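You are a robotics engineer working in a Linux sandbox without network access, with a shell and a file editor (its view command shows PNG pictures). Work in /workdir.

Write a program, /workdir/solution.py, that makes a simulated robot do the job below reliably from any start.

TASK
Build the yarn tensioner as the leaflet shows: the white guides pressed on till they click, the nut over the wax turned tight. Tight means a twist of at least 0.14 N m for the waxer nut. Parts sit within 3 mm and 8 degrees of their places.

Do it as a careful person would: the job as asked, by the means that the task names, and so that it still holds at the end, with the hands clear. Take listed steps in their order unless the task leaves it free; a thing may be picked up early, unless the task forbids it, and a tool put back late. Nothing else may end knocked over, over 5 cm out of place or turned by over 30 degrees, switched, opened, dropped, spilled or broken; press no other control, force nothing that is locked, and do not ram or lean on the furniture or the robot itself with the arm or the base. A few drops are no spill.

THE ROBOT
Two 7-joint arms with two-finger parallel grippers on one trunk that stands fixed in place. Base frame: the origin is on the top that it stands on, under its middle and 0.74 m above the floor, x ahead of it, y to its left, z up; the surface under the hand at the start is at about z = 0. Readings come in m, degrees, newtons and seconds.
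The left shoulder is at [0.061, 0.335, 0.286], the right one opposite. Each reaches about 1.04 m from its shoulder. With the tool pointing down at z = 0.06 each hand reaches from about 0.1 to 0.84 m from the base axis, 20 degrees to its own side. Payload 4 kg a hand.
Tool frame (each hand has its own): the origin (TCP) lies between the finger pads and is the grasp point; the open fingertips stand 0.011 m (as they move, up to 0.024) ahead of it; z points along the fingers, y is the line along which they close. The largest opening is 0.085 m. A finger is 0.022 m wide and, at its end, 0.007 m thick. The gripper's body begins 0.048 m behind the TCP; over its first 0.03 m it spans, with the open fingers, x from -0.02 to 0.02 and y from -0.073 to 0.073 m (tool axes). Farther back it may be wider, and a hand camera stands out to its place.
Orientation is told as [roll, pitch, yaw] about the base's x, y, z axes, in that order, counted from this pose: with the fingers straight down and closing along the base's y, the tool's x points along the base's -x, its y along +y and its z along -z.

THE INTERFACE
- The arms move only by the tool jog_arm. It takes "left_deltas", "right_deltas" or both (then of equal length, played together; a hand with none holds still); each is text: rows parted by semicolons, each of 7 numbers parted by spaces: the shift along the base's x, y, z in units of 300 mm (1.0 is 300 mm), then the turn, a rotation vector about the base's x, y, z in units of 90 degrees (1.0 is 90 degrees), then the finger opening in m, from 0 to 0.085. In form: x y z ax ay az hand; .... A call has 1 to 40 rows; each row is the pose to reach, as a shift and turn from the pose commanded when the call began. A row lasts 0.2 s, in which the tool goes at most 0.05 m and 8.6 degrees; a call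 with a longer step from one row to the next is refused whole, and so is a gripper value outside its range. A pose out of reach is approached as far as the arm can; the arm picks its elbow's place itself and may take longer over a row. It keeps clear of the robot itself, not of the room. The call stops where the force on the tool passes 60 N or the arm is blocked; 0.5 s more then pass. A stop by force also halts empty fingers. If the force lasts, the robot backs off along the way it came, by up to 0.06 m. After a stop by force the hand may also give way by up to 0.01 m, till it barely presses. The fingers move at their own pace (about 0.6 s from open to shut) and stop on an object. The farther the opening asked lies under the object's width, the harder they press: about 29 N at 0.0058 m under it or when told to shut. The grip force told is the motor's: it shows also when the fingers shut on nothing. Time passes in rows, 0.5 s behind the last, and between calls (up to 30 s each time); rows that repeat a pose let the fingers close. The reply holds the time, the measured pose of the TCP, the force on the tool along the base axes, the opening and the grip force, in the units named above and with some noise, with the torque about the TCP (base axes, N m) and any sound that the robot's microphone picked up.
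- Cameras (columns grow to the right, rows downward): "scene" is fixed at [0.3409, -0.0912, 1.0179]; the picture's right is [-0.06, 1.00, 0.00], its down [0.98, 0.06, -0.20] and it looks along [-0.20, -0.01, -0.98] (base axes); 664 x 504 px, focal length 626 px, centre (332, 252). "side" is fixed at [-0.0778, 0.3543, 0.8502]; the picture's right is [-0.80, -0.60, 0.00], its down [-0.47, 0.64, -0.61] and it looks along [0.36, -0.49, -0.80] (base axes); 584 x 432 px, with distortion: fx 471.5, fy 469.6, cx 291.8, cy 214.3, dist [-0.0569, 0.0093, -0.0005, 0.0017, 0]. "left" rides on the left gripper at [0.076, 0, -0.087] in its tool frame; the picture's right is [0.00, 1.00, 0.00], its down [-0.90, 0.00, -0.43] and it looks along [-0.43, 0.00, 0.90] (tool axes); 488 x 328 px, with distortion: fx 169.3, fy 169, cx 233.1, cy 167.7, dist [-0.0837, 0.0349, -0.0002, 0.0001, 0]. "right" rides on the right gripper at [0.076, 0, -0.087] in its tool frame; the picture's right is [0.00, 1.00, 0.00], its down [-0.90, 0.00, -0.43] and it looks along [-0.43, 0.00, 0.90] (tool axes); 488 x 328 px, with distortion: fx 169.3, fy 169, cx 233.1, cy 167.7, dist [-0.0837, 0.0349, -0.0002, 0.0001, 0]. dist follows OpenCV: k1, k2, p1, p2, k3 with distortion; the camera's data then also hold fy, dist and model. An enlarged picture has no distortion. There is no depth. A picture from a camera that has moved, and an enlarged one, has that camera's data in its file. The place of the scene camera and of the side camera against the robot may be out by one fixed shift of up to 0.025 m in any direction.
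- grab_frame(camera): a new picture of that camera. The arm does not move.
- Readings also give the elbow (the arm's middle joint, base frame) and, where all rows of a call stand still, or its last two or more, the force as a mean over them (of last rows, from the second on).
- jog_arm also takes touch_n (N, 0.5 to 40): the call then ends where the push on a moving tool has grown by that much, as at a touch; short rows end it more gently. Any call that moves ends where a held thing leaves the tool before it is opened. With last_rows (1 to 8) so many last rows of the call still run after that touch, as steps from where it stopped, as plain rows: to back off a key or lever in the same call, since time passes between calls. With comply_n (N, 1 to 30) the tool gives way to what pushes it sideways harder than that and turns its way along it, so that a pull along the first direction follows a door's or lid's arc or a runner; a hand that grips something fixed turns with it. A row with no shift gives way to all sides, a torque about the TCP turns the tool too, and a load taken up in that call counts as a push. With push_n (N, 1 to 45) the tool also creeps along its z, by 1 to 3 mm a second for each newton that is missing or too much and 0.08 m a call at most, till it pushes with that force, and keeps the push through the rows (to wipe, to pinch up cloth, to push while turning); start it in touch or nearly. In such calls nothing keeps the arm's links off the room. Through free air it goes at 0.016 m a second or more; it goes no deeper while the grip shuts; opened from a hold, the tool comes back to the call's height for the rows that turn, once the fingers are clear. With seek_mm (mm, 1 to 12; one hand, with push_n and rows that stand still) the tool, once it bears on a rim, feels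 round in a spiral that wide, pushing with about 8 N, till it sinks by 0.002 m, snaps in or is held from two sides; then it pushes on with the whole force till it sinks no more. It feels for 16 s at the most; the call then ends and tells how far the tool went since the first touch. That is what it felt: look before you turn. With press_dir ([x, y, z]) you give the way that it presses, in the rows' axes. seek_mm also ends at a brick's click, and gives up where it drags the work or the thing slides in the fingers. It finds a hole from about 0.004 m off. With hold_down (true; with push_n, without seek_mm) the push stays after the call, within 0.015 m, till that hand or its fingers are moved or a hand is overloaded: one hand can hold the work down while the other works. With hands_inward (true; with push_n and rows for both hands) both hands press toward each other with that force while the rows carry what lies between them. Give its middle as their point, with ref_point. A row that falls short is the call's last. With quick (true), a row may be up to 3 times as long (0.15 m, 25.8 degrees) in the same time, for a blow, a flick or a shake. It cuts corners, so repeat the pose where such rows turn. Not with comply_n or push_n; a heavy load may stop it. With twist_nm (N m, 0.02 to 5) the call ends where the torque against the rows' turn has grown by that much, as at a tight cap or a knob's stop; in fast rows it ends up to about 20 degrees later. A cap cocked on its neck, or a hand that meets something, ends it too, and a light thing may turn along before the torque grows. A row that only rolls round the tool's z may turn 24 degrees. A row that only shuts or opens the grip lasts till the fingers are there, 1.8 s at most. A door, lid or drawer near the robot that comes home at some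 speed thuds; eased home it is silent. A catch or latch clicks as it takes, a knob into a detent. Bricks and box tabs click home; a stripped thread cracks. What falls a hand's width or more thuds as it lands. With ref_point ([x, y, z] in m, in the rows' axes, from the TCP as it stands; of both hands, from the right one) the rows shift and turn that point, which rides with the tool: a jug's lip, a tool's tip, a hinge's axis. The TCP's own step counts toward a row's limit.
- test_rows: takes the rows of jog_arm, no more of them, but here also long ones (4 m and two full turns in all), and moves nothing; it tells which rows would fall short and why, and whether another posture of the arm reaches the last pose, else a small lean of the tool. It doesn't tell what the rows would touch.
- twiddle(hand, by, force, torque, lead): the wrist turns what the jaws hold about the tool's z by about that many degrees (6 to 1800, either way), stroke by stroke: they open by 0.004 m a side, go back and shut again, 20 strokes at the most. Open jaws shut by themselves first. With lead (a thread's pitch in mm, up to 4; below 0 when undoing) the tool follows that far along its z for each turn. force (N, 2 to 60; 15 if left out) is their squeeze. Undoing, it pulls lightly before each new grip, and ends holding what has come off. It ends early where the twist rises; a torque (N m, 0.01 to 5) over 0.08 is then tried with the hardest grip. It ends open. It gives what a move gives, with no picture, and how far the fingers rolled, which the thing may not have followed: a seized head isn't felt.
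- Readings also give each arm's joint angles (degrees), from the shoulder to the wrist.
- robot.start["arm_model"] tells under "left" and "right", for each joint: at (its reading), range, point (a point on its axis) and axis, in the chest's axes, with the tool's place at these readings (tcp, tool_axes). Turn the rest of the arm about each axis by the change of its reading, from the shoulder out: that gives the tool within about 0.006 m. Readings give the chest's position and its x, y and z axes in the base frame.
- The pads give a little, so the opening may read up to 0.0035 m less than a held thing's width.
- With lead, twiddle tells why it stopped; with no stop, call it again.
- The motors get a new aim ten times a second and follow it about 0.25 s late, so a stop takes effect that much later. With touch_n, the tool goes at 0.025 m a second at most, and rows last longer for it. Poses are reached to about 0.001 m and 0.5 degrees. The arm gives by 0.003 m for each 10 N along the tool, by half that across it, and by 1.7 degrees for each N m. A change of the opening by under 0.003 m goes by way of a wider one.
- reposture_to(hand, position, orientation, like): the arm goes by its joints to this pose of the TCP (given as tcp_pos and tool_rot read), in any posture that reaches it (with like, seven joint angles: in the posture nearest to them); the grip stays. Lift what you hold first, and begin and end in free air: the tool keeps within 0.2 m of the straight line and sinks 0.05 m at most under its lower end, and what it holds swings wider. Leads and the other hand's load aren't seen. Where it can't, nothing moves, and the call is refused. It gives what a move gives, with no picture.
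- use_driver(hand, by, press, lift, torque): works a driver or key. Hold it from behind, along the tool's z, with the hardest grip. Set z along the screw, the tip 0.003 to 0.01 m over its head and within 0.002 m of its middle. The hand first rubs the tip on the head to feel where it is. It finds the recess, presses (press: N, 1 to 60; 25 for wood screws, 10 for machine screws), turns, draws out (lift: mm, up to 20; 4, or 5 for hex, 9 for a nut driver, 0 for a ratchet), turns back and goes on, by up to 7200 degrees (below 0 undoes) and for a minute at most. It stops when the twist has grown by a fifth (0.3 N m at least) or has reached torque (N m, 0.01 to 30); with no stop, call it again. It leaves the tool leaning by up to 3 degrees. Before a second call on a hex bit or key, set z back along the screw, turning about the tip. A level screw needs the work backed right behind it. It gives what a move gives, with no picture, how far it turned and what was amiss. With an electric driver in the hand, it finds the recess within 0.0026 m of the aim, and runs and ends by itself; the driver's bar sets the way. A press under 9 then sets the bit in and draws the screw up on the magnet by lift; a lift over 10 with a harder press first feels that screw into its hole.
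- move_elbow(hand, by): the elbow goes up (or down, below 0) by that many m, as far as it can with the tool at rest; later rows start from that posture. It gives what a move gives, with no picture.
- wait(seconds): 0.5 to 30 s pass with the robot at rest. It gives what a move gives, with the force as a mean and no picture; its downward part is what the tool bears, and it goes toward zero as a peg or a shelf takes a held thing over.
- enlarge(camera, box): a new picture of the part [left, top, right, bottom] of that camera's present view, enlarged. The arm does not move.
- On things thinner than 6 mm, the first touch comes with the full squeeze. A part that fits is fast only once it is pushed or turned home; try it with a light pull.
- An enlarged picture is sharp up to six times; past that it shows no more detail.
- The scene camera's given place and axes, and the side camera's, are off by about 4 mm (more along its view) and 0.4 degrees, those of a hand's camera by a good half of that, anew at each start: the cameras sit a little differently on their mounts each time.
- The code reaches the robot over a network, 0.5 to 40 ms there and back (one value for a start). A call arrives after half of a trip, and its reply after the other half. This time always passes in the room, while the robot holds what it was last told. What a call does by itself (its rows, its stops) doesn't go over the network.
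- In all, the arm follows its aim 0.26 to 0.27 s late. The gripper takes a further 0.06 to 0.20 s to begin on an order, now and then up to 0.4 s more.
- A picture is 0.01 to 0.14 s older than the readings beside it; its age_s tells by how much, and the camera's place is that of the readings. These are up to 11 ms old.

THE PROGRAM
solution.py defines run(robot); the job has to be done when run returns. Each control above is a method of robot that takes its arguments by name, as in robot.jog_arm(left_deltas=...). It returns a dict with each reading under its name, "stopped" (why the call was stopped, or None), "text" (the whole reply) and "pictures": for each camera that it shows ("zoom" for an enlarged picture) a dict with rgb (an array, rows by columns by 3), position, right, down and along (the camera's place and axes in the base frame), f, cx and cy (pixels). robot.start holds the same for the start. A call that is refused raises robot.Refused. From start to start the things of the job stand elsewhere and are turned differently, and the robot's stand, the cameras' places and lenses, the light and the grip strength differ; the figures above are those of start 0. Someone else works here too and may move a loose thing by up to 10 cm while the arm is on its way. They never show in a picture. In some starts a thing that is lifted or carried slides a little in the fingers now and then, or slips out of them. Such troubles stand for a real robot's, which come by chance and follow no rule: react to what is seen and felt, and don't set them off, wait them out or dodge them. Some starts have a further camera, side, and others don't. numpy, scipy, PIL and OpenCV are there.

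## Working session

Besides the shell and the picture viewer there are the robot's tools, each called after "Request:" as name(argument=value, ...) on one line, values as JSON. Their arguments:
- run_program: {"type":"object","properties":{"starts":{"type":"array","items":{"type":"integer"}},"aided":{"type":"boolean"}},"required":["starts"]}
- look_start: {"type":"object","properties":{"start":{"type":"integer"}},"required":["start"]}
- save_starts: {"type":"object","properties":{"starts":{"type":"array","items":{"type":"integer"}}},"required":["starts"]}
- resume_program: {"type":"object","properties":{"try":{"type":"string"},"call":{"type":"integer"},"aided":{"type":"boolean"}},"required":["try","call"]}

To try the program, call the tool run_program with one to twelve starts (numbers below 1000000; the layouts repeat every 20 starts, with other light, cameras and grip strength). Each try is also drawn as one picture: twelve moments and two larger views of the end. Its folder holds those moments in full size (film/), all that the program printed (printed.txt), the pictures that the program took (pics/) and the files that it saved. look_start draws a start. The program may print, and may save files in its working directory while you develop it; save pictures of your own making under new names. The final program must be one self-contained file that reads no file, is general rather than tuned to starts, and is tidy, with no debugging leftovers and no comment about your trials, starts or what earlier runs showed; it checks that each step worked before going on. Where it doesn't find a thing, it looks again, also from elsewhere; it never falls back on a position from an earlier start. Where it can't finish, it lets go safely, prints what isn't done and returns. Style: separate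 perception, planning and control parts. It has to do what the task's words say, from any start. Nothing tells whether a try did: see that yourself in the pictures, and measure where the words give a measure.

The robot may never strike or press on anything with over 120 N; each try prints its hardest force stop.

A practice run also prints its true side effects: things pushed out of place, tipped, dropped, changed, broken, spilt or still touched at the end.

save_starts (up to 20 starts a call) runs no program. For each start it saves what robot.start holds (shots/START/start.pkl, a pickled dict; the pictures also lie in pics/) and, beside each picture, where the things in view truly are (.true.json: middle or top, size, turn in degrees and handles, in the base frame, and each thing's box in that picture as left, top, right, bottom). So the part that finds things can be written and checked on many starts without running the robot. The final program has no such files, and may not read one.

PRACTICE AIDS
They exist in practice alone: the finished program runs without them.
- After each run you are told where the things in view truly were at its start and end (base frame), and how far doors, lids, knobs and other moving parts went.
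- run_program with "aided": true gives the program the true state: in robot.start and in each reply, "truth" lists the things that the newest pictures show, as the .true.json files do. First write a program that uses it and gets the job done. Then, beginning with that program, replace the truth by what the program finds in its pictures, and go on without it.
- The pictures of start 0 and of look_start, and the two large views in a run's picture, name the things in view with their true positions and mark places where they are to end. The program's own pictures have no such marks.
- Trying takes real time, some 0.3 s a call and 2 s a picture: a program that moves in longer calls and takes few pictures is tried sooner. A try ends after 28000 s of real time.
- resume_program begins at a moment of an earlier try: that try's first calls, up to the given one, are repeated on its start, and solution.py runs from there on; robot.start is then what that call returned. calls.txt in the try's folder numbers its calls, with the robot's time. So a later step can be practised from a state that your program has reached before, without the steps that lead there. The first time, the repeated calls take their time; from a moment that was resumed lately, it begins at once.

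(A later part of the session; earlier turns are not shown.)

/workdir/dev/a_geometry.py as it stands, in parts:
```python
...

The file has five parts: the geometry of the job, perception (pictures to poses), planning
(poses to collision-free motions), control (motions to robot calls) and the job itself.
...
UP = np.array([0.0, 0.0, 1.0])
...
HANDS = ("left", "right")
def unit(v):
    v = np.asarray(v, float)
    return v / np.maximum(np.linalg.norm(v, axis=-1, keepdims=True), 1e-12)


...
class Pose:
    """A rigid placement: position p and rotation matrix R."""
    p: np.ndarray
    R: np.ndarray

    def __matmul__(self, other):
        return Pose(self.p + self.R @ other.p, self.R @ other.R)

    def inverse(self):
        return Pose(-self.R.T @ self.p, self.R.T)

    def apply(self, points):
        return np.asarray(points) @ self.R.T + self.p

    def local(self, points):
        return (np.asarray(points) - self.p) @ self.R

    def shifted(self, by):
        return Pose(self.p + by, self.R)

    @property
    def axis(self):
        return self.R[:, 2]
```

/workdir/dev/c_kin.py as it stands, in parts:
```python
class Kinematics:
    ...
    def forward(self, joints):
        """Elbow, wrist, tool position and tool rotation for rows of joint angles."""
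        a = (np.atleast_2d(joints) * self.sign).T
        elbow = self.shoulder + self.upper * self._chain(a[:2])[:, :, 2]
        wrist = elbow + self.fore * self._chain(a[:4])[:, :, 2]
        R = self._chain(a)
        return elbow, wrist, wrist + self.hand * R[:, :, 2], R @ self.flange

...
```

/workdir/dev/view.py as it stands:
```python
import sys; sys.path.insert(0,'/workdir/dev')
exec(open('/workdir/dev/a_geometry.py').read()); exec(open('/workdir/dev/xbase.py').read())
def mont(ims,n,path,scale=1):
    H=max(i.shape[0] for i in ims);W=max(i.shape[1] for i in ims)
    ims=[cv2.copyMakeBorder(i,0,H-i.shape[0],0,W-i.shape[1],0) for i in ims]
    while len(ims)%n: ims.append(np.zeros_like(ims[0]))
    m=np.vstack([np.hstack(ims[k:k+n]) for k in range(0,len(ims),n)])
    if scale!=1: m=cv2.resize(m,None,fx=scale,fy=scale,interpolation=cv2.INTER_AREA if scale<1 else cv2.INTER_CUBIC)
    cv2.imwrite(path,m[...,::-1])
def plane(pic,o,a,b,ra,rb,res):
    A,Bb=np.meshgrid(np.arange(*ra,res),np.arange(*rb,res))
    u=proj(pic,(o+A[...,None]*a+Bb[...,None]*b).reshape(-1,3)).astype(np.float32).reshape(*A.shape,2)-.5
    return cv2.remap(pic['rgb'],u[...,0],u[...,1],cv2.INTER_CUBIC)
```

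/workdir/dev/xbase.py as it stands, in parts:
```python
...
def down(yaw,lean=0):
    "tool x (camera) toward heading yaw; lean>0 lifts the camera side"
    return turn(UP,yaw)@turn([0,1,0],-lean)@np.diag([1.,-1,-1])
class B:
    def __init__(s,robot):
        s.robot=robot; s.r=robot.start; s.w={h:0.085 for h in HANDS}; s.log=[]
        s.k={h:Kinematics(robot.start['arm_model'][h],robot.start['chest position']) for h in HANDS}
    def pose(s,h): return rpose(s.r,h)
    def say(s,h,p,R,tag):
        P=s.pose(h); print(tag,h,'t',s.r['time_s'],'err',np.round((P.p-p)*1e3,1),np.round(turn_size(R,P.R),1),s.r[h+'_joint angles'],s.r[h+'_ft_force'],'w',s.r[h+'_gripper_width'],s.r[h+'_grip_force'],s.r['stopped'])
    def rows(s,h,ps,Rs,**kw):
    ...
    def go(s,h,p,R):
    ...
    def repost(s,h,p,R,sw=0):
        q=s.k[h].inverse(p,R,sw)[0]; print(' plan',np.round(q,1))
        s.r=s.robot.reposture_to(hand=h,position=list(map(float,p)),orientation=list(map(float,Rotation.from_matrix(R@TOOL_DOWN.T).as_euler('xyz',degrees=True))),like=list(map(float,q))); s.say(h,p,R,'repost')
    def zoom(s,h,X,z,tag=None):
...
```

View /tmp/a.png

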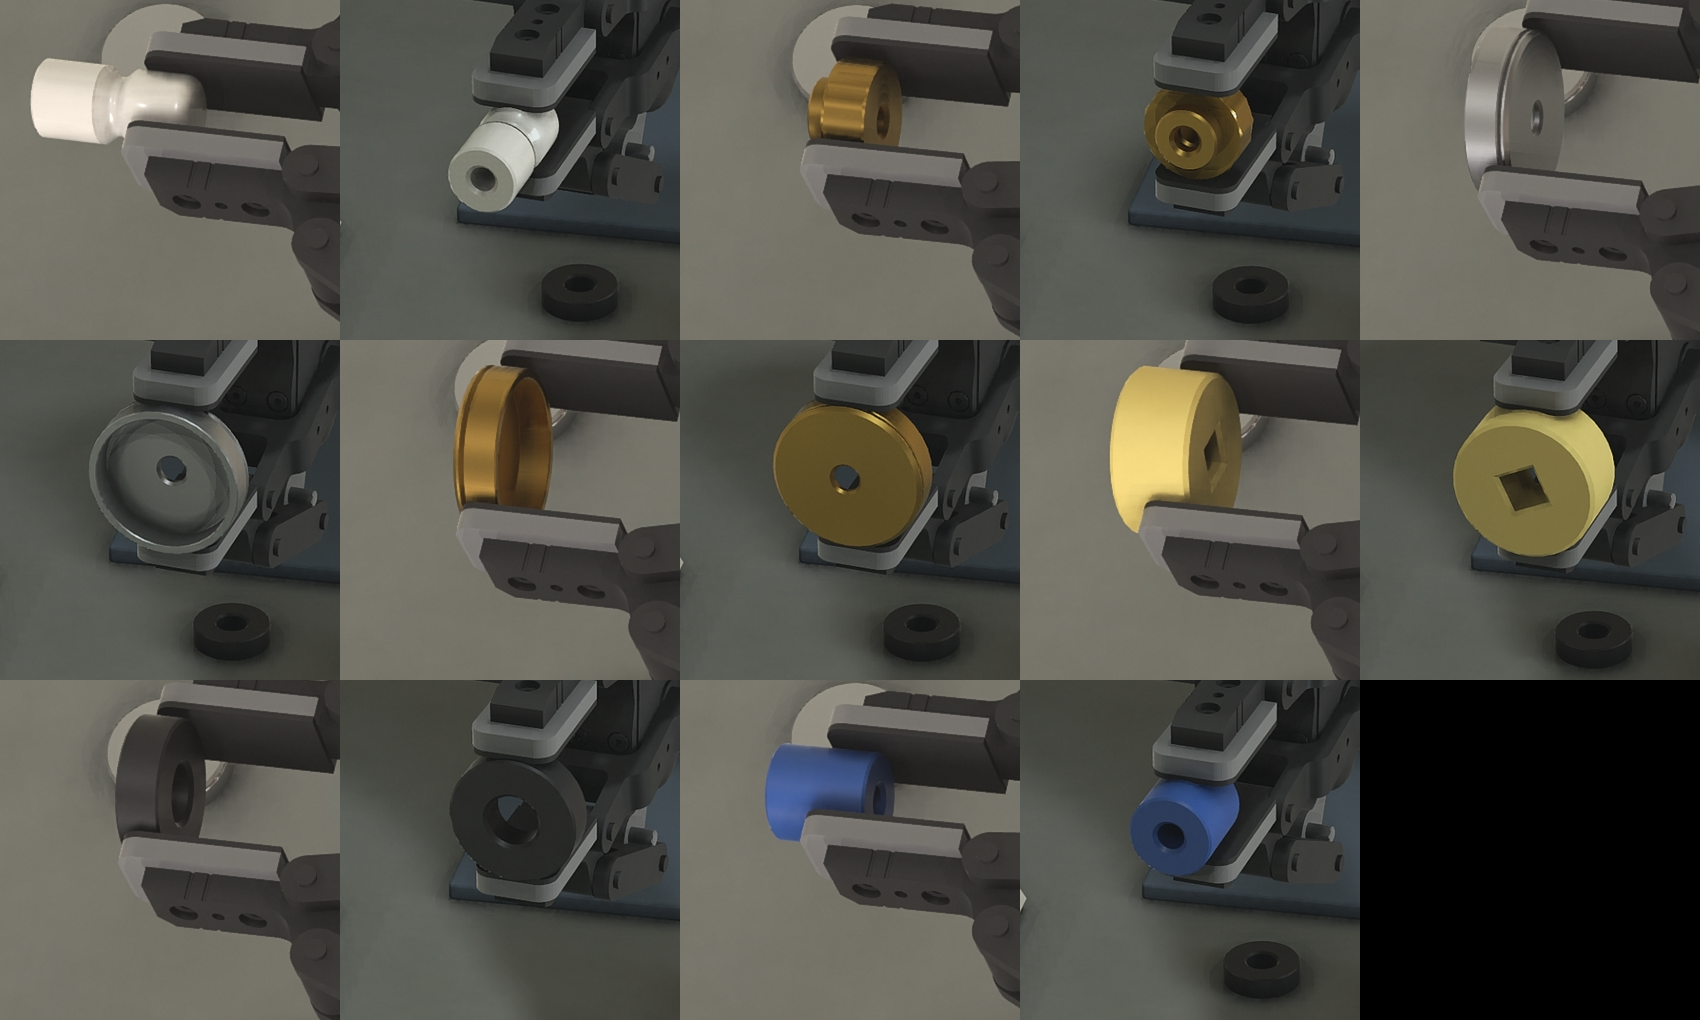

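View /tmp/b.png

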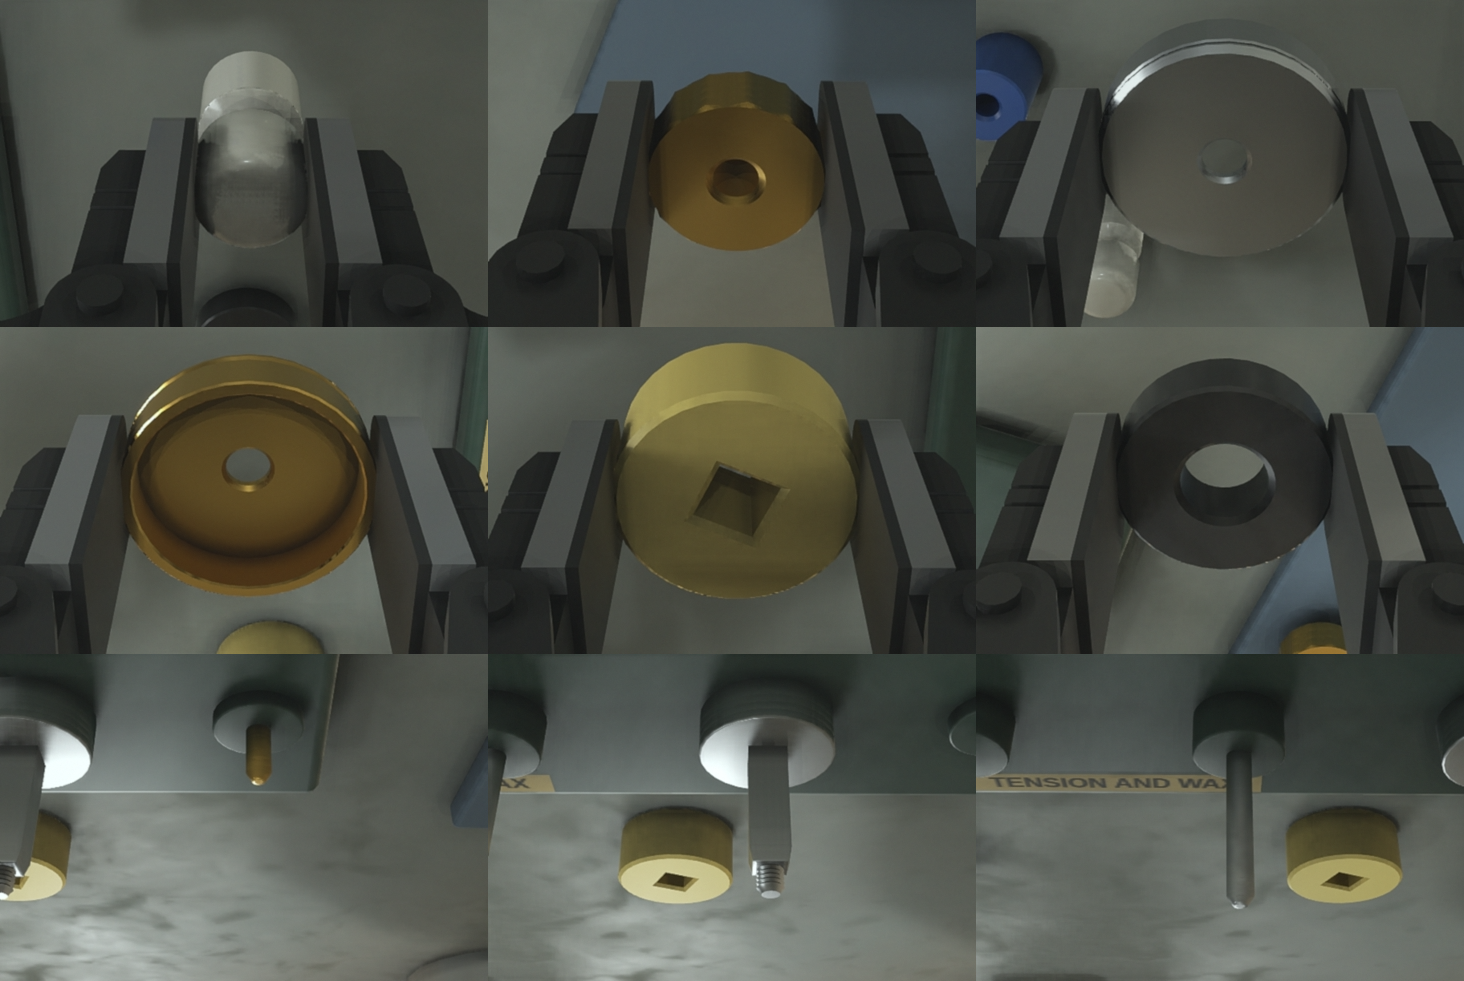

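```bash
cd /workdir/dev; python3 - <<'E'
from view import *
L,T=pickle.load(open('../runs/004_start4/log.pkl','rb'))
D={l['tag']:l for l in L}
def grid(im,ra,rb,res,st=0.005):
    im=cv2.convertScaleAbs(im,alpha=1.5)
    for a in np.arange(np.ceil(ra[0]/0.001),ra[1]/0.001):
        x=int((a*0.001-ra[0])/res); cv2.line(im,(x,0),(x,14 if a%5==0 else 5),(255,0,0))
        if a%10==0: cv2.putText(im,str(int(a)),(x-8,28),0,.4,(255,255,0))
    for a in np.arange(np.ceil(rb[0]/0.001),rb[1]/0.001):
        x=int((a*0.001-rb[0])/res); cv2.line(im,(0,x),(14 if a%5==0 else 5,x),(255,0,0))
        if a%10==0: cv2.putText(im,str(int(a)),(16,x+4),0,.4,(255,255,0))
    return im
ims=[]
for k,y in((-9,-0.202),(-7,-0.142),(-5,-0.082)):
    ra,rb=(-0.02,0.02),(0.0,0.07)
    ims.append(grid(plane(L[k]['pic'],np.array([0.315,y,0]),np.array([0,1.,0]),UP,ra,rb,0.0001),ra,rb,0.0001))
ra,rb=(-0.02,0.02),(0.0,0.07)
l=D['guide top'];p,R=l['pose']['right']; v=unit(p-l['pic']['position']); b=unit(np.cross(v,R[:,2]))
ims.append(grid(plane(l['pic'],p+0.06*R[:,2]+b*0.014*0,b,-R[:,2],(-0.04,0.04),rb,0.0001),(-0.04,0.04),rb,0.0001))
cv2.imwrite('/tmp/a.png',np.hstack(ims)[...,::-1])
print(L[-9]['truth'][0] if L[-9]['truth'] else None)
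ims=[]
for n,c,top in[('nut',(0.315,-0.292,.009),.015),('disc',(0.46,0.001,0),.01),('cup',(0.214,0.025,0),.01),('wax',(0.222,-0.124,0),.018),('cover',(0.425,-0.219,0),.01),('blue',(0.397,-0.039,0),.023)]:
    l=D[n+' hover'];p,R=l['pose']['right'];ra=rb=(-0.025,0.025)
    ims.append(grid(plane(l['pic'],np.array(c)+[0,0,top],R[:,1],-R[:,0],ra,rb,0.0001),ra,rb,0.0001))
mont(ims,3,'/tmp/b.png')
E
```

```text
{'name': 'tensioner bed', 'centre': [0.315, -0.082, 0.032], 'size': [0.28, 0.08, 0.064], 'yaw': -90.0, 'tilt': 0, 'foot_top_z': [0.0, 0.064]}
```

View /tmp/a.png

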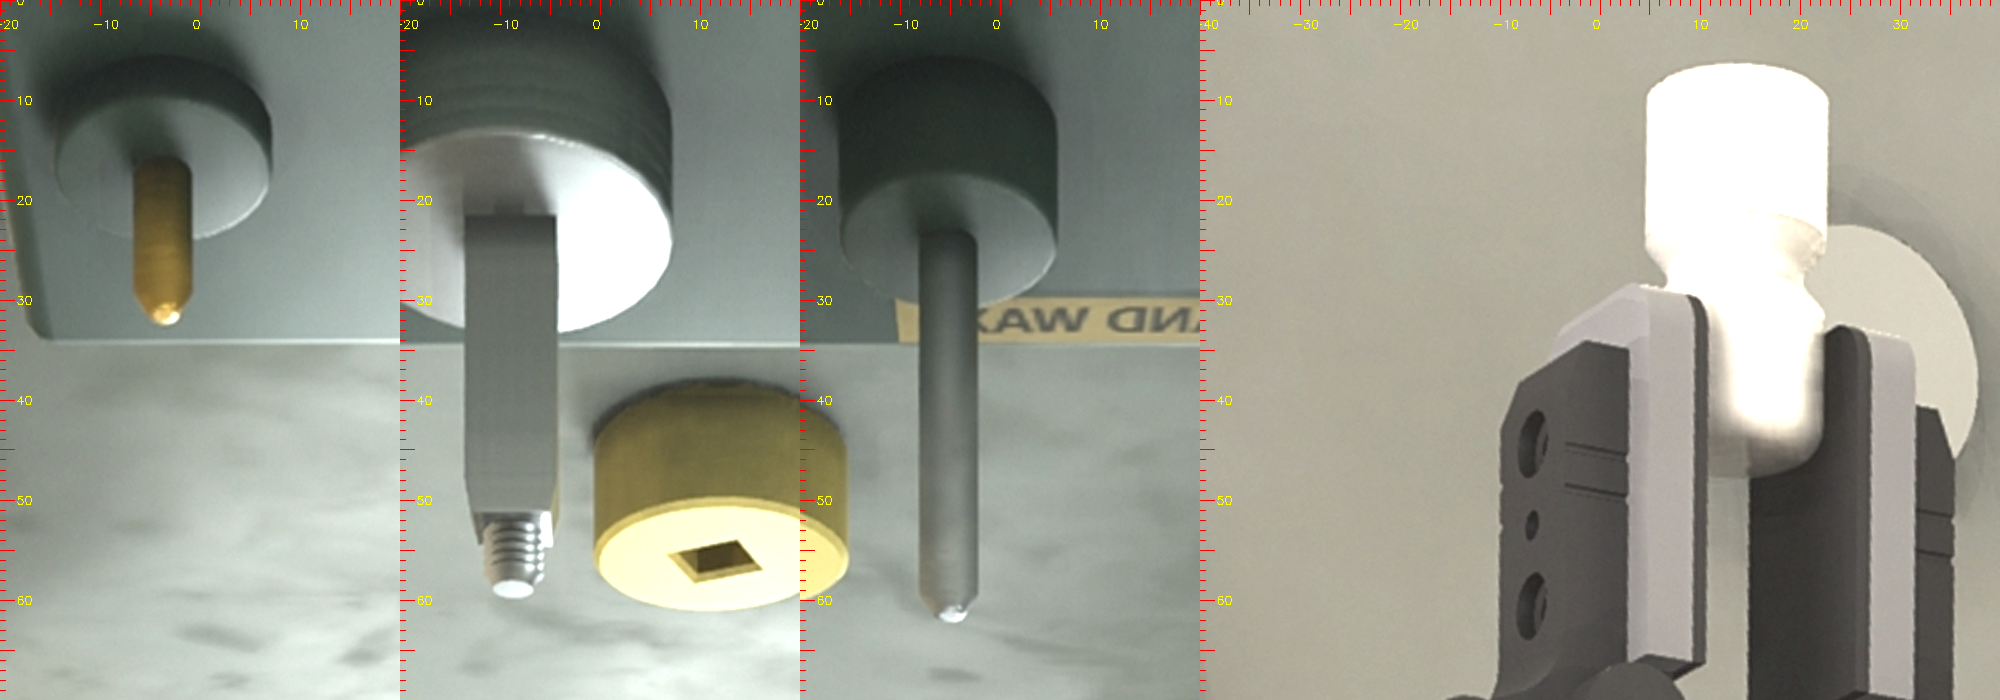

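View /tmp/b.png

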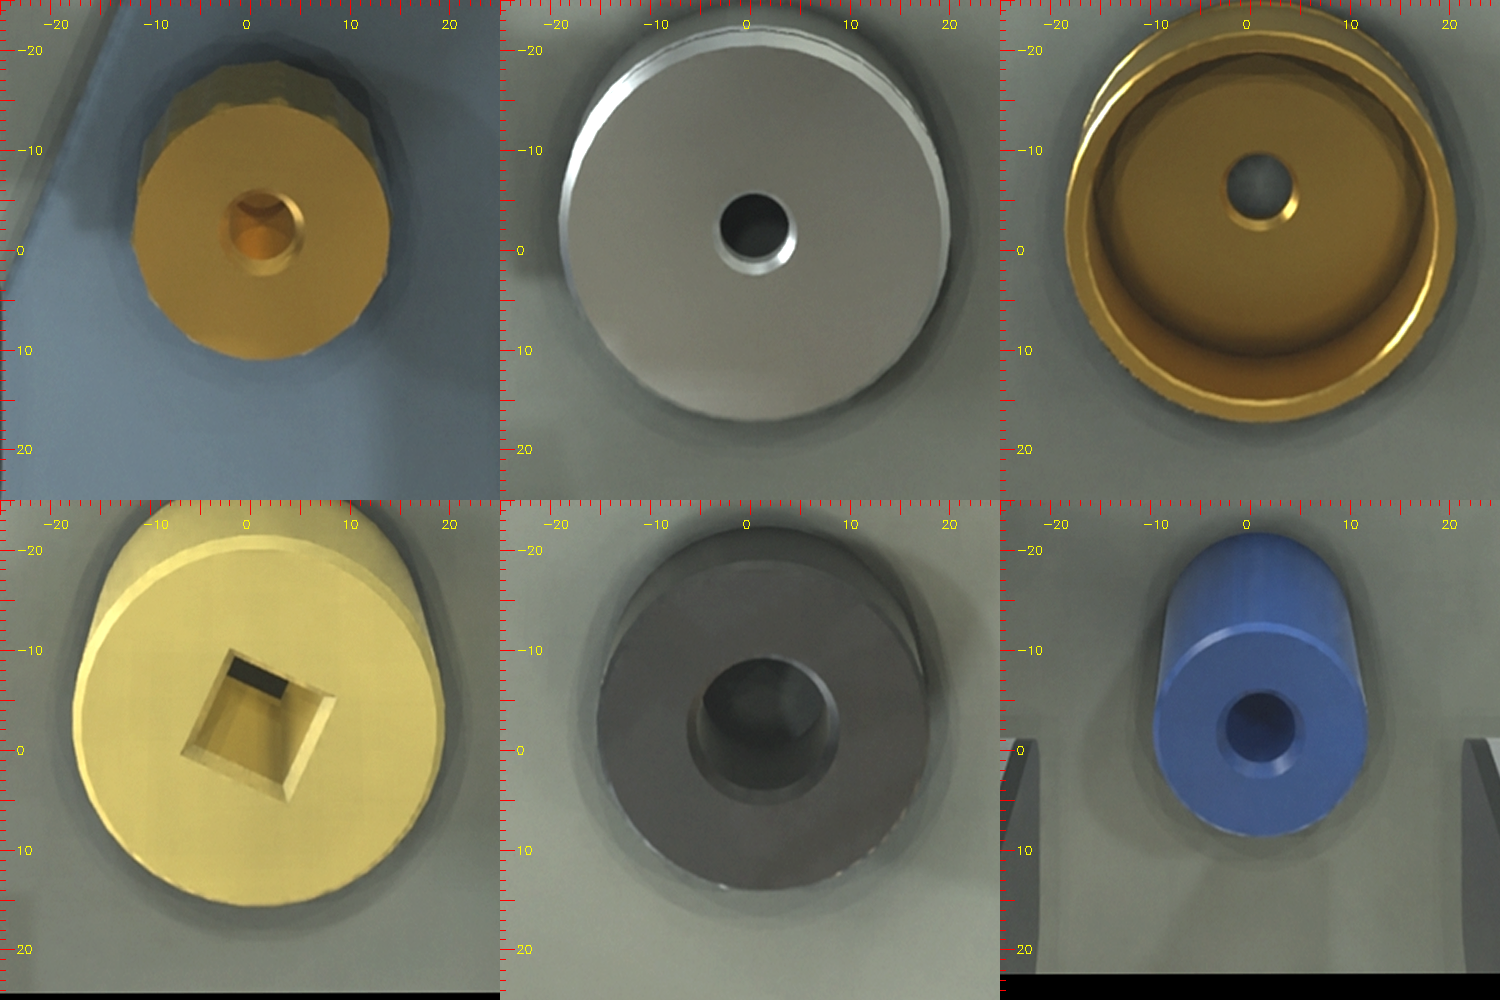

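```bash
cd /workdir/dev; cat > ex4.py <<'E'
def run(robot):
    b=B(robot); T=robot.start['truth']; t0=time.time()
    def box(h,bx,tag):
        r=robot.enlarge(camera=h,box=bx)
        b.log.append(dict(tag=tag,pic=r['pictures']['zoom'],pose={g:(b.pose(g).p,b.pose(g).R) for g in HANDS},hand=h,w={g:b.r[g+'_gripper_width'] for g in HANDS},truth=r.get('truth'),q={g:b.r[g+'_joint angles'] for g in HANDS}))
    def head(h,p): d=np.array(p)-b.k[h].shoulder; return np.degrees(np.arctan2(d[1],d[0]))
    def elbow(h):
        k=b.k[h]; P=b.pose(h); e=k.forward(k.inverse(P.p,P.R))[0][0]
        d=np.linalg.norm(e-b.r[h+'_elbow'])
        if d>0.07:
            t=b.r['time_s']; b.r=robot.move_elbow(hand=h,by=0.2); print('elbow',round(d,3),'->',round(np.linalg.norm(e-b.r[h+'_elbow']),3),'took',b.r['time_s']-t,'moved',(b.pose(h).p-P.p)*1e3,b.r[h+'_joint angles'])
    try:
        leaf=[t for t in T if 'leaflet' in t['name']][0]['centre']; cy=leaf[1]
        bed=[t for t in T if 'bed' in t['name']][0]; bc=np.array(bed['centre'])
        for h in HANDS: box(h,[0,0,488,328],'start')
        park={'left':[0.26,0.36,0.34],'right':[0.26,-0.33,0.34]}
        for h in HANDS: b.repost(h,park[h],down(0))
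        for h,s in(('left',1),('right',-1)):
            for x,y,lean in[(0.24,0.36,-25),(0.24,0.36,0),(0.38,0.36,0),(0.38,0.11,0),(0.24,0.11,0),(0.24,0.11,-25)]:
                p=[x,cy+s*y,0.25]
                if s*p[1]<0.0: p[1]=0.0
                if b.go(h,p,down(0,lean)):
                    elbow(h); box(h,[0,0,272,183],'survey'); box(h,[200,0,472,183],'survey')
            mine=[t for t in T if t['size'][0]<0.05 and (t['centre'][1]-cy)*s>0 and np.hypot(t['centre'][0]-0.06,t['centre'][1]-s*0.33)>0.22 and t['centre'][0]<leaf[0]-0.12]
            for t in mine:
                c=np.array(t['centre'])
                for dy in([0,80*s] if t['tilt'] or 'guide' in t['name'] else [0]):
                    if b.go(h,[c[0],c[1],0.11],down(head(h,c)-dy)):
                        elbow(h); b.zoom(h,c,4,t['name'])
            if np.hypot(bc[0]-0.06,bc[1]-s*0.33)<0.6:
              for dy,z in((-85,0.15),(0,0.2),(85,0.15)):
                p=np.array([max(bc[0],0.25),bc[1],z])
                if b.go(h,p,down(head(h,p)+dy)):
                    elbow(h); b.zoom(h,bc,1.7,'bed'); b.zoom(h,bc,3.5,'bedz')
            b.go(h,park[h],down(0)); elbow(h)
    finally:
        pickle.dump((b.log,T,robot.start['arm_model']),open('log.pkl','wb')); print(time.time()-t0)
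E
cat a_geometry.py c_kin.py xbase.py ex4.py > ../solution.py
```

```text
(no output)
```

Request:
run_program(starts=[0,2,10,15], aided=true)

```text
start 0: the program ran to its end; ended at 94 s after 87 calls; force stops 0; side effects: none; picture: runs/005_start0/film.png
truly, at the start (base frame, m): tensioner bed middle [0.181, -0.085, 0.032], turned -58.0 degrees; steel tension disc middle [0.154, 0.264, 0.014], turned -67.0 degrees; brass tension cup middle [0.236, 0.215, 0.014], turned -90.0 degrees; red tension weight middle [0.361, 0.022, 0.008], turned 3.0 degrees; steel tension disc middle [0.356, -0.035, 0.005], turned -17.0 degrees; brass tension cup middle [0.312, 0.137, 0.013], turned 154.0 degrees; blue tension weight middle [0.323, 0.074, 0.012], turned 22.0 degrees; wax roll middle [0.216, -0.454, 0.016], turned -65.0 degrees; wax cover middle [0.373, -0.332, 0.014], turned 30.0 degrees; porcelain yarn guide middle [0.262, -0.242, 0.009], turned -179.0 degrees; porcelain yarn guide middle [0.325, -0.139, 0.018], turned 103.0 degrees; waxer nut middle [0.292, -0.332, 0.017], turned 41.0 degrees; tensioner leaflet middle [0.531, -0.051, 0.133], turned -88.0 degrees; waxer parts board middle [0.261, -0.36, 0.005], turned -94.0 degrees; disc board middle [0.26, 0.237, 0.005], turned -96.0 degrees
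truly, at the end (base frame, m): tensioner bed middle [0.181, -0.085, 0.032], turned -58.0 degrees; steel tension disc middle [0.154, 0.264, 0.014], turned -67.0 degrees; brass tension cup middle [0.236, 0.215, 0.014], turned -90.0 degrees; red tension weight middle [0.361, 0.022, 0.008], turned 3.0 degrees; steel tension disc middle [0.356, -0.035, 0.005], turned -17.0 degrees; brass tension cup middle [0.312, 0.137, 0.013], turned 154.0 degrees; blue tension weight middle [0.323, 0.074, 0.012], turned 22.0 degrees; wax roll middle [0.216, -0.454, 0.016], turned -65.0 degrees; wax cover middle [0.373, -0.332, 0.014], turned 30.0 degrees; porcelain yarn guide middle [0.262, -0.242, 0.009], turned -179.0 degrees; porcelain yarn guide middle [0.325, -0.139, 0.018], turned 103.0 degrees; waxer nut middle [0.292, -0.332, 0.017], turned 41.0 degrees; waxer parts board middle [0.261, -0.36, 0.005], turned -94.0 degrees; disc board middle [0.26, 0.237, 0.005], turned -96.0 degrees
14.2   6.9   0.  110.4   0.   62.7  14.2]
go right t 57.4 err [ 0.  -0.8  1.6] 0.2 [-6.2, 6.7, 9.2, 110.4, -0.9, 63.1, 15.7] [0.0, 1.5, 0.3] w 0.0852 0.2 None
 plan [ 27.8  11.   -0.  105.3   0.   63.7 -27.8]
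go right t 59.4 err [-0.7  1.1 -0.1] 0.3 [22.6, 11.4, -6.6, 105.0, 1.7, 64.0, -29.8] [0.2, 1.1, 0.5] w 0.0852 0.1 None
 plan [ 43.2  -4.3  -0.  122.   -0.   62.3 -43.2]
go right t 61.5 err [ 2.5  0.  -0.2] 0.1 [28.7, -3.8, -12.7, 121.4, -1.0, 62.3, -41.0] [0.2, 0.0, 1.1] w 0.0852 0.1 None
 plan [ 28.5  12.   -0.  110.1 -11.8  80.4 -24.2]
go right t 63.7 err [-1.7  0.8 -1. ] 0.3 [22.1, 12.1, -7.5, 110.3, -11.0, 79.7, -25.6] [0.4, 0.2, 0.0] w 0.0852 0.0 None
 plan [ -0.4  19.5  -0.  127.2   0.   33.3  -0. ]
go right t 66.6 err [-1.1  0.8 -0.4] 0.2 [1.3, 19.4, 2.5, 127.6, -1.8, 32.9, 2.1] [0.5, 0.3, -0.1] w 0.0852 0.1 None
 plan [ 23.5  10.6  -0.  142.3   0.   27.1  -0. ]
go right t 68.0 err [ 2.7 -1.2 -1.7] 0.2 [17.4, 11.3, -6.3, 142.0, 3.1, 26.7, -2.6] [-0.2, -0.2, 0.0] w 0.0852 0.0 None
 plan [ 23.5  10.6  -0.  142.3   0.   27.1  80. ]
go right t 70.8 err [-1.  -0.2  2.1] 0.3 [1.4, 11.7, -25.3, 141.7, 11.1, 28.1, 67.3] [-0.4, 1.1, -0.6] w 0.0852 0.1 None
 plan [ 35.8  20.8   0.  124.9   0.   34.3  -0. ]
go right t 73.3 err [-0.2  0.2  0.4] 0.3 [29.7, 21.1, -7.3, 124.6, 4.4, 34.6, -4.6] [-0.6, -0.1, -0.9] w 0.0852 0.1 None
 plan [ 35.8  20.8   0.  124.9   0.   34.3  80. ]
go right t 76.1 err [ 0.2  0.2 -0.3] 0.3 [12.7, 24.1, -29.6, 124.0, 19.9, 36.5, 59.8] [-0.2, -0.7, -0.1] w 0.0852 0.1 None
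elbow 0.073 -> 0.039 took 1.3000000000000114 moved [-0.3 -0.1 -0.5] [24.9, 21.8, -13.5, 124.5, 8.7, 34.6, 71.4]
 plan [ -0.5  11.8   0.  140.5   0.   27.7  -0. ]
go right t 81.2 err [-0.7  0.5  0.8] 0.4 [17.5, 11.4, 21.0, 141.4, -8.5, 27.9, 9.8] [0.8, -0.3, 0.0] w 0.0852 0.0 None
 plan [ 52.2  13.9  -0.  124.4  -0.   41.7 -85. ]
go right t 83.4 err [ 2.1  0.8 -0.7] 0.2 [66.3, 14.3, 17.6, 124.6, -6.4, 42.1, -77.1] [0.4, 0.2, -0.2] w 0.0852 0.1 None
 plan [ 52.2   8.4  -0.  119.4   0.   52.2  -0. ]
go right t 86.4 err [-1.2 -0.6  0.3] 0.2 [54.1, 8.2, 2.3, 119.5, -0.5, 52.4, 0.9] [-0.1, 0.3, -0.1] w 0.0852 0.0 None
 plan [ 52.2  13.9  -0.  124.4   0.   41.7  85. ]
go right t 89.3 err [-0.3 -0.9 -0.8] 0.2 [44.2, 14.3, -9.2, 124.4, 3.3, 41.5, 81.4] [0.3, 0.2, 0.1] w 0.0852 0.1 None
 plan [ -0.  -15.4  -0.  113.1   0.   82.3   0. ]
go right t 93.8 err [ 0.3 -0.4  0. ] 0.1 [18.3, -16.1, 12.9, 113.3, 3.5, 82.6, -6.3] [-0.3, 0.1, -0.7] w 0.0852 0.0 None
134.48534560203552

start 2: the program ran to its end; ended at 95 s after 87 calls; force stops 0; side effects: none; picture: runs/005_start2/film.png
truly, at the start (base frame, m): tensioner bed middle [0.231, -0.098, 0.032], turned 127.0 degrees; steel tension disc middle [0.252, 0.371, 0.005], turned 112.0 degrees; brass tension cup middle [0.304, 0.191, 0.014], turned -149.0 degrees; red tension weight middle [0.43, 0.052, 0.008], turned 18.0 degrees; steel tension disc middle [0.396, -0.028, 0.005], turned 50.0 degrees; brass tension cup middle [0.378, 0.191, 0.014], turned -12.0 degrees; blue tension weight middle [0.444, 0.219, 0.01], turned -112.0 degrees; wax roll middle [0.235, -0.306, 0.018], turned 166.0 degrees; wax cover middle [0.231, -0.493, 0.005], turned 136.0 degrees; porcelain yarn guide middle [0.411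, -0.195, 0.018], turned -130.0 degrees; porcelain yarn guide middle [0.264, -0.451, 0.009], turned 7.0 degrees; waxer nut middle [0.384, -0.346, 0.017], turned 98.0 degrees; tensioner leaflet middle [0.596, -0.067, 0.133], turned -90.0 degrees; waxer parts board middle [0.334, -0.343, 0.005], turned -91.0 degrees; disc board middle [0.292, 0.238, 0.005], turned -104.0 degrees
truly, at the end (base frame, m): tensioner bed middle [0.231, -0.098, 0.032], turned 127.0 degrees; steel tension disc middle [0.252, 0.371, 0.005], turned 112.0 degrees; brass tension cup middle [0.304, 0.191, 0.014], turned -149.0 degrees; red tension weight middle [0.43, 0.052, 0.008], turned 18.0 degrees; steel tension disc middle [0.396, -0.028, 0.005], turned 50.0 degrees; brass tension cup middle [0.378, 0.191, 0.014], turned -12.0 degrees; blue tension weight middle [0.444, 0.219, 0.01], turned -112.0 degrees; wax roll middle [0.235, -0.306, 0.018], turned 166.0 degrees; wax cover middle [0.231, -0.493, 0.005], turned 136.0 degrees; porcelain yarn guide middle [0.411, -0.195, 0.018], turned -130.0 degrees; porcelain yarn guide middle [0.264, -0.451, 0.009], turned 7.0 degrees; waxer nut middle [0.384, -0.346, 0.017], turned 98.0 degrees; waxer parts board middle [0.334, -0.343, 0.005], turned -91.0 degrees; disc board middle [0.292, 0.238, 0.005], turned -104.0 degrees
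7 err [-0.7  0.6 -0.7] 0.2 [-12.1, -11.3, 13.2, 127.5, 3.0, 63.6, 23.7] [-0.1, -0.5, 0.9] w 0.0851 0.1 None
 plan [-16.9   7.5   0.  109.7   0.   62.8  16.9]
go right t 59.2 err [4.  1.5 1. ] 0.3 [-7.7, 7.7, 10.0, 109.2, -1.3, 63.3, 18.2] [0.6, -0.1, -0.4] w 0.0851 0.1 None
 plan [ 25.6  10.1   0.  106.5   0.   63.4 -25.6]
go right t 61.3 err [-3.7 -0.6 -1.3] 0.5 [20.7, 9.5, -5.8, 107.5, 1.3, 62.5, -27.1] [0.9, 0.2, -0.3] w 0.0851 0.2 None
 plan [ 40.4  -5.8   0.  123.3   0.   62.6 -40.4]
go right t 62.7 err [ 2.2 -3.6  0.4] 0.3 [25.9, -5.9, -11.5, 123.1, -1.5, 62.5, -36.5] [0.1, 1.1, 0.0] w 0.0851 0.1 None
 plan [ 26.2  11.1  -0.  111.3 -10.9  80.5 -22.2]
go right t 64.2 err [-1.4  1.2  0. ] 0.2 [20.5, 11.4, -6.7, 111.1, -10.2, 80.3, -23.6] [0.3, 0.2, -0.7] w 0.0851 0.0 None
 plan [-43.6  12.2   0.  139.8   0.   28.   -0. ]
go right t 67.2 err [-0.6  1.   1.9] 0.2 [-25.5, 11.8, 21.6, 140.4, -9.1, 28.9, 10.8] [0.4, -1.3, -0.1] w 0.0851 0.2 None
 plan [ 21.   25.4  -0.  116.1   0.   38.4  -0. ]
go right t 70.1 err [-1.8 -0.3 -1.2] 0.3 [19.9, 25.5, -1.6, 116.4, 1.6, 38.2, -1.5] [-0.7, -0.1, -0.4] w 0.0851 0.0 None
 plan [ 21.   25.4   0.  116.1   0.   38.4  80. ]
go right t 72.9 err [ 1.4 -0.1 -0.3] 0.3 [3.8, 28.0, -22.9, 115.0, 16.3, 40.4, 64.2] [-0.2, 0.3, -0.5] w 0.0851 0.1 None
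 plan [-30.7  12.3  -0.  139.7   0.   28.1  -0. ]
go right t 77.2 err [2.1 1.  1.2] 0.5 [-18.8, 12.0, 13.9, 140.0, -6.4, 28.3, 7.0] [0.9, 0.6, -0.4] w 0.0851 0.2 None
 plan [-30.7  12.3   0.  139.7   0.   28.   80. ]
go right t 80.0 err [-1.2  0.  -1.1] 0.8 [-35.4, 12.3, -5.2, 140.2, 2.8, 27.1, 77.8] [-0.3, 0.4, -0.7] w 0.0851 0.0 None
 plan [ -2.8  20.6  -0.  125.3   0.   34.2  -0. ]
go right t 82.2 err [-1.5  0.7 -1.1] 0.5 [1.7, 20.7, 5.9, 125.5, -3.5, 34.3, 3.5] [0.1, 1.0, 0.5] w 0.0851 0.1 None
 plan [ 50.7  12.8   0.  126.1  -0.   41.2 -85. ]
go right t 84.6 err [-1.5 -2.9  2.7] 0.7 [55.6, 11.6, 5.8, 127.0, -1.3, 40.9, -83.3] [0.1, 0.2, 0.7] w 0.0851 0.1 None
 plan [ 50.7   7.1   0.  120.9   0.   52.   -0. ]
go right t 87.7 err [ 3.6  2.4 -2.4] 0.4 [43.5, 8.2, -8.0, 120.3, 2.0, 51.6, -2.2] [0.5, 0.5, -0.6] w 0.0851 0.0 None
 plan [ 50.7  12.8   0.  126.1   0.   41.2  85. ]
go right t 90.7 err [-0.8 -0.6 -0.3] 0.4 [34.6, 13.8, -19.1, 125.8, 7.2, 41.2, 77.3] [0.2, -0.1, -0.5] w 0.0851 0.0 None
 plan [ -0.  -15.4  -0.  113.1   0.   82.3   0. ]
go right t 95.2 err [-0.5 -0.8  0. ] 0.5 [6.4, -15.9, 5.0, 113.4, 1.3, 82.1, -2.2] [0.3, -0.1, -0.7] w 0.0851 0.1 None
137.6651816368103

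start 10: the program ran to its end; ended at 97 s after 84 calls; force stops 0; side effects: none; picture: runs/005_start10/film.png
truly, at the start (base frame, m): tensioner bed middle [0.239, 0.011, 0.032], turned -92.0 degrees; steel tension disc middle [0.412, 0.366, 0.011], turned -66.0 degrees; brass tension cup middle [0.073, 0.243, 0.005], turned 15.0 degrees; red tension weight middle [0.108, 0.046, 0.008], turned -1.0 degrees; steel tension disc middle [0.228, 0.444, 0.005], turned 86.0 degrees; brass tension cup middle [0.395, 0.257, 0.014], turned -110.0 degrees; blue tension weight middle [0.324, 0.158, 0.012], turned 76.0 degrees; wax roll middle [0.042, -0.249, 0.009], turned -98.0 degrees; wax cover middle [0.317, -0.008, 0.005], turned -4.0 degrees; porcelain yarn guide middle [0.26, -0.143, 0.017], turned 1.0 degrees; porcelain yarn guide middle [0.26, -0.214, 0.027], turned -54.0 degrees; waxer nut middle [0.329, 0.058, 0.008], turned -66.0 degrees; tensioner leaflet middle [0.54, 0.058, 0.133], turned -88.0 degrees; disc board middle [0.278, 0.316, 0.005], turned -88.0 degrees; waxer parts board middle [0.273, -0.25, 0.005], turned -88.0 degrees
truly, at the end (base frame, m): tensioner bed middle [0.239, 0.011, 0.032], turned -92.0 degrees; steel tension disc middle [0.412, 0.366, 0.011], turned -66.0 degrees; brass tension cup middle [0.073, 0.243, 0.005], turned 15.0 degrees; red tension weight middle [0.108, 0.046, 0.008], turned -1.0 degrees; steel tension disc middle [0.228, 0.444, 0.005], turned 86.0 degrees; brass tension cup middle [0.395, 0.257, 0.014], turned -110.0 degrees; blue tension weight middle [0.324, 0.158, 0.012], turned 76.0 degrees; wax roll middle [0.042, -0.249, 0.009], turned -98.0 degrees; wax cover middle [0.317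, -0.008, 0.005], turned -4.0 degrees; porcelain yarn guide middle [0.26, -0.143, 0.017], turned 1.0 degrees; porcelain yarn guide middle [0.26, -0.214, 0.027], turned -54.0 degrees; waxer nut middle [0.329, 0.058, 0.008], turned -66.0 degrees; disc board middle [0.278, 0.316, 0.005], turned -88.0 degrees; waxer parts board middle [0.273, -0.25, 0.005], turned -88.0 degrees
 [-0.5, -0.1, 0.6] w 0.0852 0.0 None
 plan [ 41.   18.8  -0.   94.6  -0.   66.6 -41. ]
go right t 60.8 err [-0.5  2.3 -0.4] 0.3 [30.9, 19.7, -13.7, 94.2, 4.8, 66.7, -45.5] [0.2, -0.3, -0.4] w 0.0852 0.0 None
 plan [ 57.1   7.1   0.  110.2  -0.   62.8 -57.1]
go right t 62.3 err [ 0.2 -0.8  0.3] 0.4 [40.2, 7.5, -18.6, 110.1, 2.8, 62.4, -59.9] [-0.3, 0.2, -0.6] w 0.0852 0.1 None
 plan [ 41.9  19.7  -0.   99.2 -16.6  80.7 -36.3]
go right t 63.8 err [-0.4  0.3  0.2] 0.2 [29.1, 20.9, -17.1, 98.6, -12.0, 79.5, -42.0] [0.1, -0.2, -0.3] w 0.0852 0.1 None
 plan [ 82.8  25.7  -0.  115.6  -0.   38.7   0. ]
go right t 67.2 err [ 0.  -1.4  0.4] 0.5 [60.8, 29.3, -30.3, 114.9, 22.5, 41.6, -22.6] [0.4, -0.8, -0.7] w 0.0852 0.0 None
elbow 0.081 -> 0.058 took 1.2000000000000028 moved [ 0.1  0.3 -0.1] [67.2, 27.5, -21.1, 115.2, 15.6, 40.0, -15.8]
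 plan [ 51.4  28.8  -0.  109.5  -0.   41.7   0. ]
go right t 70.4 err [-0.4  0.9 -0.8] 0.4 [41.9, 29.9, -12.9, 109.0, 9.1, 42.2, -8.4] [0.1, 0.6, 0.0] w 0.0852 0.1 None
 plan [ 43.1  15.8  -0.  133.8  -0.   30.4   0. ]
go right t 72.0 err [ 0.2 -0.6  0.4] 0.5 [33.0, 16.1, -11.7, 133.9, 6.7, 30.0, -7.1] [0.5, -0.2, 0.6] w 0.0852 0.1 None
 plan [ 43.1  15.8  -0.  133.8   0.   30.4  80. ]
go right t 74.8 err [-0.1  0.  -0.1] 0.4 [16.1, 19.3, -33.3, 133.0, 20.4, 32.3, 58.1] [0.7, 0.4, -0.4] w 0.0852 0.0 None
 plan [ 30.2  11.7   0.  140.6  -0.   27.7   0. ]
go right t 78.1 err [ 0.3  0.  -0.1] 0.4 [21.5, 12.0, -9.6, 140.5, 4.3, 27.5, -5.0] [-0.5, 0.2, -0.1] w 0.0852 0.0 None
 plan [ 30.2  11.7   0.  140.6   0.   27.7  80. ]
go right t 80.9 err [-0.2 -0.1  0.2] 0.4 [4.5, 14.0, -29.8, 139.8, 14.6, 28.7, 64.3] [-0.8, 0.1, -0.5] w 0.0852 0.1 None
 plan [ 60.9  22.5   0.  110.6  -0.   46.9 -85. ]
go right t 85.2 err [-0.1  0.4  0.9] 0.3 [61.8, 22.4, 1.6, 110.7, -1.0, 46.9, -83.9] [-0.5, 0.1, 0.0] w 0.0852 0.0 None
 plan [ 60.9  18.   -0.  106.1  -0.   55.9   0. ]
go right t 88.2 err [ 0.7 -0.2 -1.1] 0.2 [47.7, 19.1, -16.9, 105.9, 6.8, 55.8, -6.5] [-0.4, 0.3, 0.7] w 0.0852 0.1 None
 plan [ 60.9  22.5   0.  110.6   0.   46.9  85. ]
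go right t 91.4 err [-0.6 -0.2  0.3] 0.4 [34.8, 27.2, -36.3, 109.7, 21.4, 49.8, 64.0] [0.7, 0.0, 0.4] w 0.0852 0.0 None
elbow 0.087 -> 0.063 took 1.0999999999999943 moved [-0.2  0.5  0.2] [41.7, 25.1, -26.3, 109.9, 15.2, 48.3, 69.8]
 plan [  0.1 -15.4   0.  113.1  -0.   82.3  -0. ]
go right t 97.2 err [-0.1  0.  -0.1] 0.4 [5.1, -15.7, 4.2, 113.3, 0.8, 82.2, -1.1] [0.5, -0.4, 0.5] w 0.0852 0.0 None
137.60083651542664

start 15: the program ran to its end; ended at 96 s after 87 calls; force stops 0; side effects: none; picture: runs/005_start15/film.png
truly, at the start (base frame, m): tensioner bed middle [0.209, 0.069, 0.032], turned 174.0 degrees; steel tension disc middle [0.175, 0.301, 0.005], turned 141.0 degrees; brass tension cup middle [0.306, 0.271, 0.005], turned 83.0 degrees; red tension weight middle [0.467, 0.082, 0.008], turned -6.0 degrees; steel tension disc middle [0.466, 0.442, 0.013], turned 173.0 degrees; brass tension cup middle [0.34, 0.167, 0.005], turned 127.0 degrees; blue tension weight middle [0.274, 0.158, 0.012], turned 30.0 degrees; wax roll middle [0.433, -0.144, 0.018], turned -120.0 degrees; wax cover middle [0.419, -0.252, 0.005], turned -58.0 degrees; porcelain yarn guide middle [0.307, -0.254, 0.018], turned 92.0 degrees; porcelain yarn guide middle [0.566, -0.088, 0.018], turned 164.0 degrees; waxer nut middle [0.459, -0.001, 0.011], turned -64.0 degrees; waxer parts board middle [0.365, -0.1, 0.005], turned -90.0 degrees; tensioner leaflet middle [0.628, 0.168, 0.133], turned -91.0 degrees; disc board middle [0.344, 0.48, 0.005], turned -104.0 degrees
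truly, at the end (base frame, m): tensioner bed middle [0.209, 0.069, 0.032], turned 174.0 degrees; steel tension disc middle [0.175, 0.301, 0.005], turned 141.0 degrees; brass tension cup middle [0.306, 0.271, 0.005], turned 83.0 degrees; red tension weight middle [0.467, 0.082, 0.008], turned -6.0 degrees; steel tension disc middle [0.466, 0.442, 0.013], turned 173.0 degrees; brass tension cup middle [0.34, 0.167, 0.005], turned 127.0 degrees; blue tension weight middle [0.274, 0.158, 0.012], turned 30.0 degrees; wax roll middle [0.433, -0.144, 0.018], turned -120.0 degrees; wax cover middle [0.419, -0.252, 0.005], turned -58.0 degrees; porcelain yarn guide middle [0.307, -0.254, 0.018], turned 92.0 degrees; porcelain yarn guide middle [0.566, -0.088, 0.018], turned 164.0 degrees; waxer nut middle [0.459, -0.001, 0.011], turned -64.0 degrees; disc board middle [0.344, 0.48, 0.005], turned -104.0 degrees; waxer parts board middle [0.365, -0.1, 0.005], turned -90.0 degrees
2]
go right t 57.6 err [-1.8 -0.4 -1.1] 0.3 [32.0, 25.9, -21.6, 92.0, -10.7, 79.6, -49.1] [0.4, 0.8, -0.8] w 0.085 0.2 None
 plan [45.3 46.6  0.  73.   0.  60.4 -0. ]
go right t 60.6 err [ 0.4 -1.1  3.1] 0.1 [34.7, 48.3, -20.4, 72.5, 17.1, 62.1, -11.5] [-0.1, -0.7, 0.1] w 0.085 0.0 None
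 plan [60.6 45.5  0.  75.3  0.  59.2 -0. ]
go right t 62.8 err [ 3.7 -1.4 -3.7] 0.4 [48.2, 48.2, -22.9, 75.0, 19.6, 60.4, -13.6] [-0.3, -1.0, -0.7] w 0.085 0.1 None
 plan [66.3 41.2 -0.  84.4  0.  54.4 -0. ]
go right t 63.8 err [-2.7  1.3  3.5] 0.4 [52.2, 44.0, -25.7, 83.4, 21.3, 57.5, -16.9] [-0.7, -1.6, 0.0] w 0.085 0.1 None
elbow 0.079 -> 0.066 took 1.1000000000000085 moved [ 0.7  0.4 -0.2] [55.0, 43.1, -20.0, 83.2, 16.3, 56.7, -12.8]
 plan [ 26.5  29.3  -0.  108.6   0.   42.1  -0. ]
go right t 68.2 err [-0.9  1.8 -0.5] 0.2 [18.9, 29.9, -10.8, 108.5, 7.9, 42.1, -7.7] [0.3, 0.5, 0.3] w 0.085 0.2 None
 plan [ 12.2  24.6  -0.  117.7   0.   37.7  -0. ]
go right t 69.5 err [0.  0.1 0. ] 0.1 [6.8, 25.0, -7.0, 117.4, 4.8, 38.0, -4.7] [-0.6, -0.5, 0.1] w 0.085 0.1 None
 plan [ 17.1  14.3   0.  136.3   0.   29.4  -0. ]
go right t 70.8 err [ 1.2 -2.  -1.4] 0.3 [8.5, 14.9, -9.3, 136.3, 5.1, 28.7, -4.9] [-0.1, -0.5, 0.0] w 0.085 0.1 None
 plan [ 17.1  14.3   0.  136.3   0.   29.4  80. ]
go right t 73.6 err [-1.3  2.4  0.3] 0.4 [-7.4, 17.1, -30.3, 135.5, 17.3, 30.8, 60.5] [0.1, 0.4, 0.0] w 0.085 0.1 None
 plan [39.5 39.5 -0.  88.   0.  52.6 -0. ]
go right t 75.9 err [-1.1  1.4 -1.8] 0.2 [33.1, 40.4, -10.7, 87.6, 8.7, 52.9, -7.3] [0.1, 0.3, -0.1] w 0.085 0.0 None
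 plan [39.5 39.5  0.  88.   0.  52.6 80. ]
go right t 78.9 err [ 1.1 -1.5  1.4] 0.2 [20.6, 43.7, -31.8, 87.3, 25.9, 56.3, 59.9] [0.1, 0.8, 0.4] w 0.085 0.1 None
elbow 0.101 -> 0.042 took 1.5 moved [0.  0.1 0.1] [31.5, 40.2, -12.7, 87.7, 10.1, 53.1, 72.2]
 plan [ 64.5  28.   -0.  101.    0.   51.  -85. ]
go right t 84.8 err [0.  0.1 0.7] 0.5 [81.0, 28.8, 24.1, 101.9, -14.7, 52.1, -71.4] [0.2, 0.5, 0.1] w 0.085 0.2 None
 plan [64.5 24.  -0.  96.7  0.  59.3 -0. ]
go right t 87.9 err [-0.2  0.1 -1.1] 0.6 [67.2, 23.8, 3.8, 97.2, -1.6, 58.7, 2.1] [-0.7, -0.5, -0.2] w 0.085 0.0 None
 plan [ 64.5  28.   -0.  101.    0.   51.   85. ]
go right t 90.9 err [ 0.7 -0.8  0.4] 0.3 [52.8, 29.3, -16.8, 100.4, 10.6, 52.0, 75.3] [0.0, 0.6, 0.4] w 0.085 0.0 None
 plan [ -0.1 -15.4   0.  113.    0.   82.3   0.1]
go right t 95.6 err [ 0.4  0.4 -0.1] 0.4 [18.8, -16.3, 12.7, 113.5, 3.9, 82.4, -7.2] [0.0, 0.5, 0.1] w 0.085 0.0 None
134.26131916046143
```

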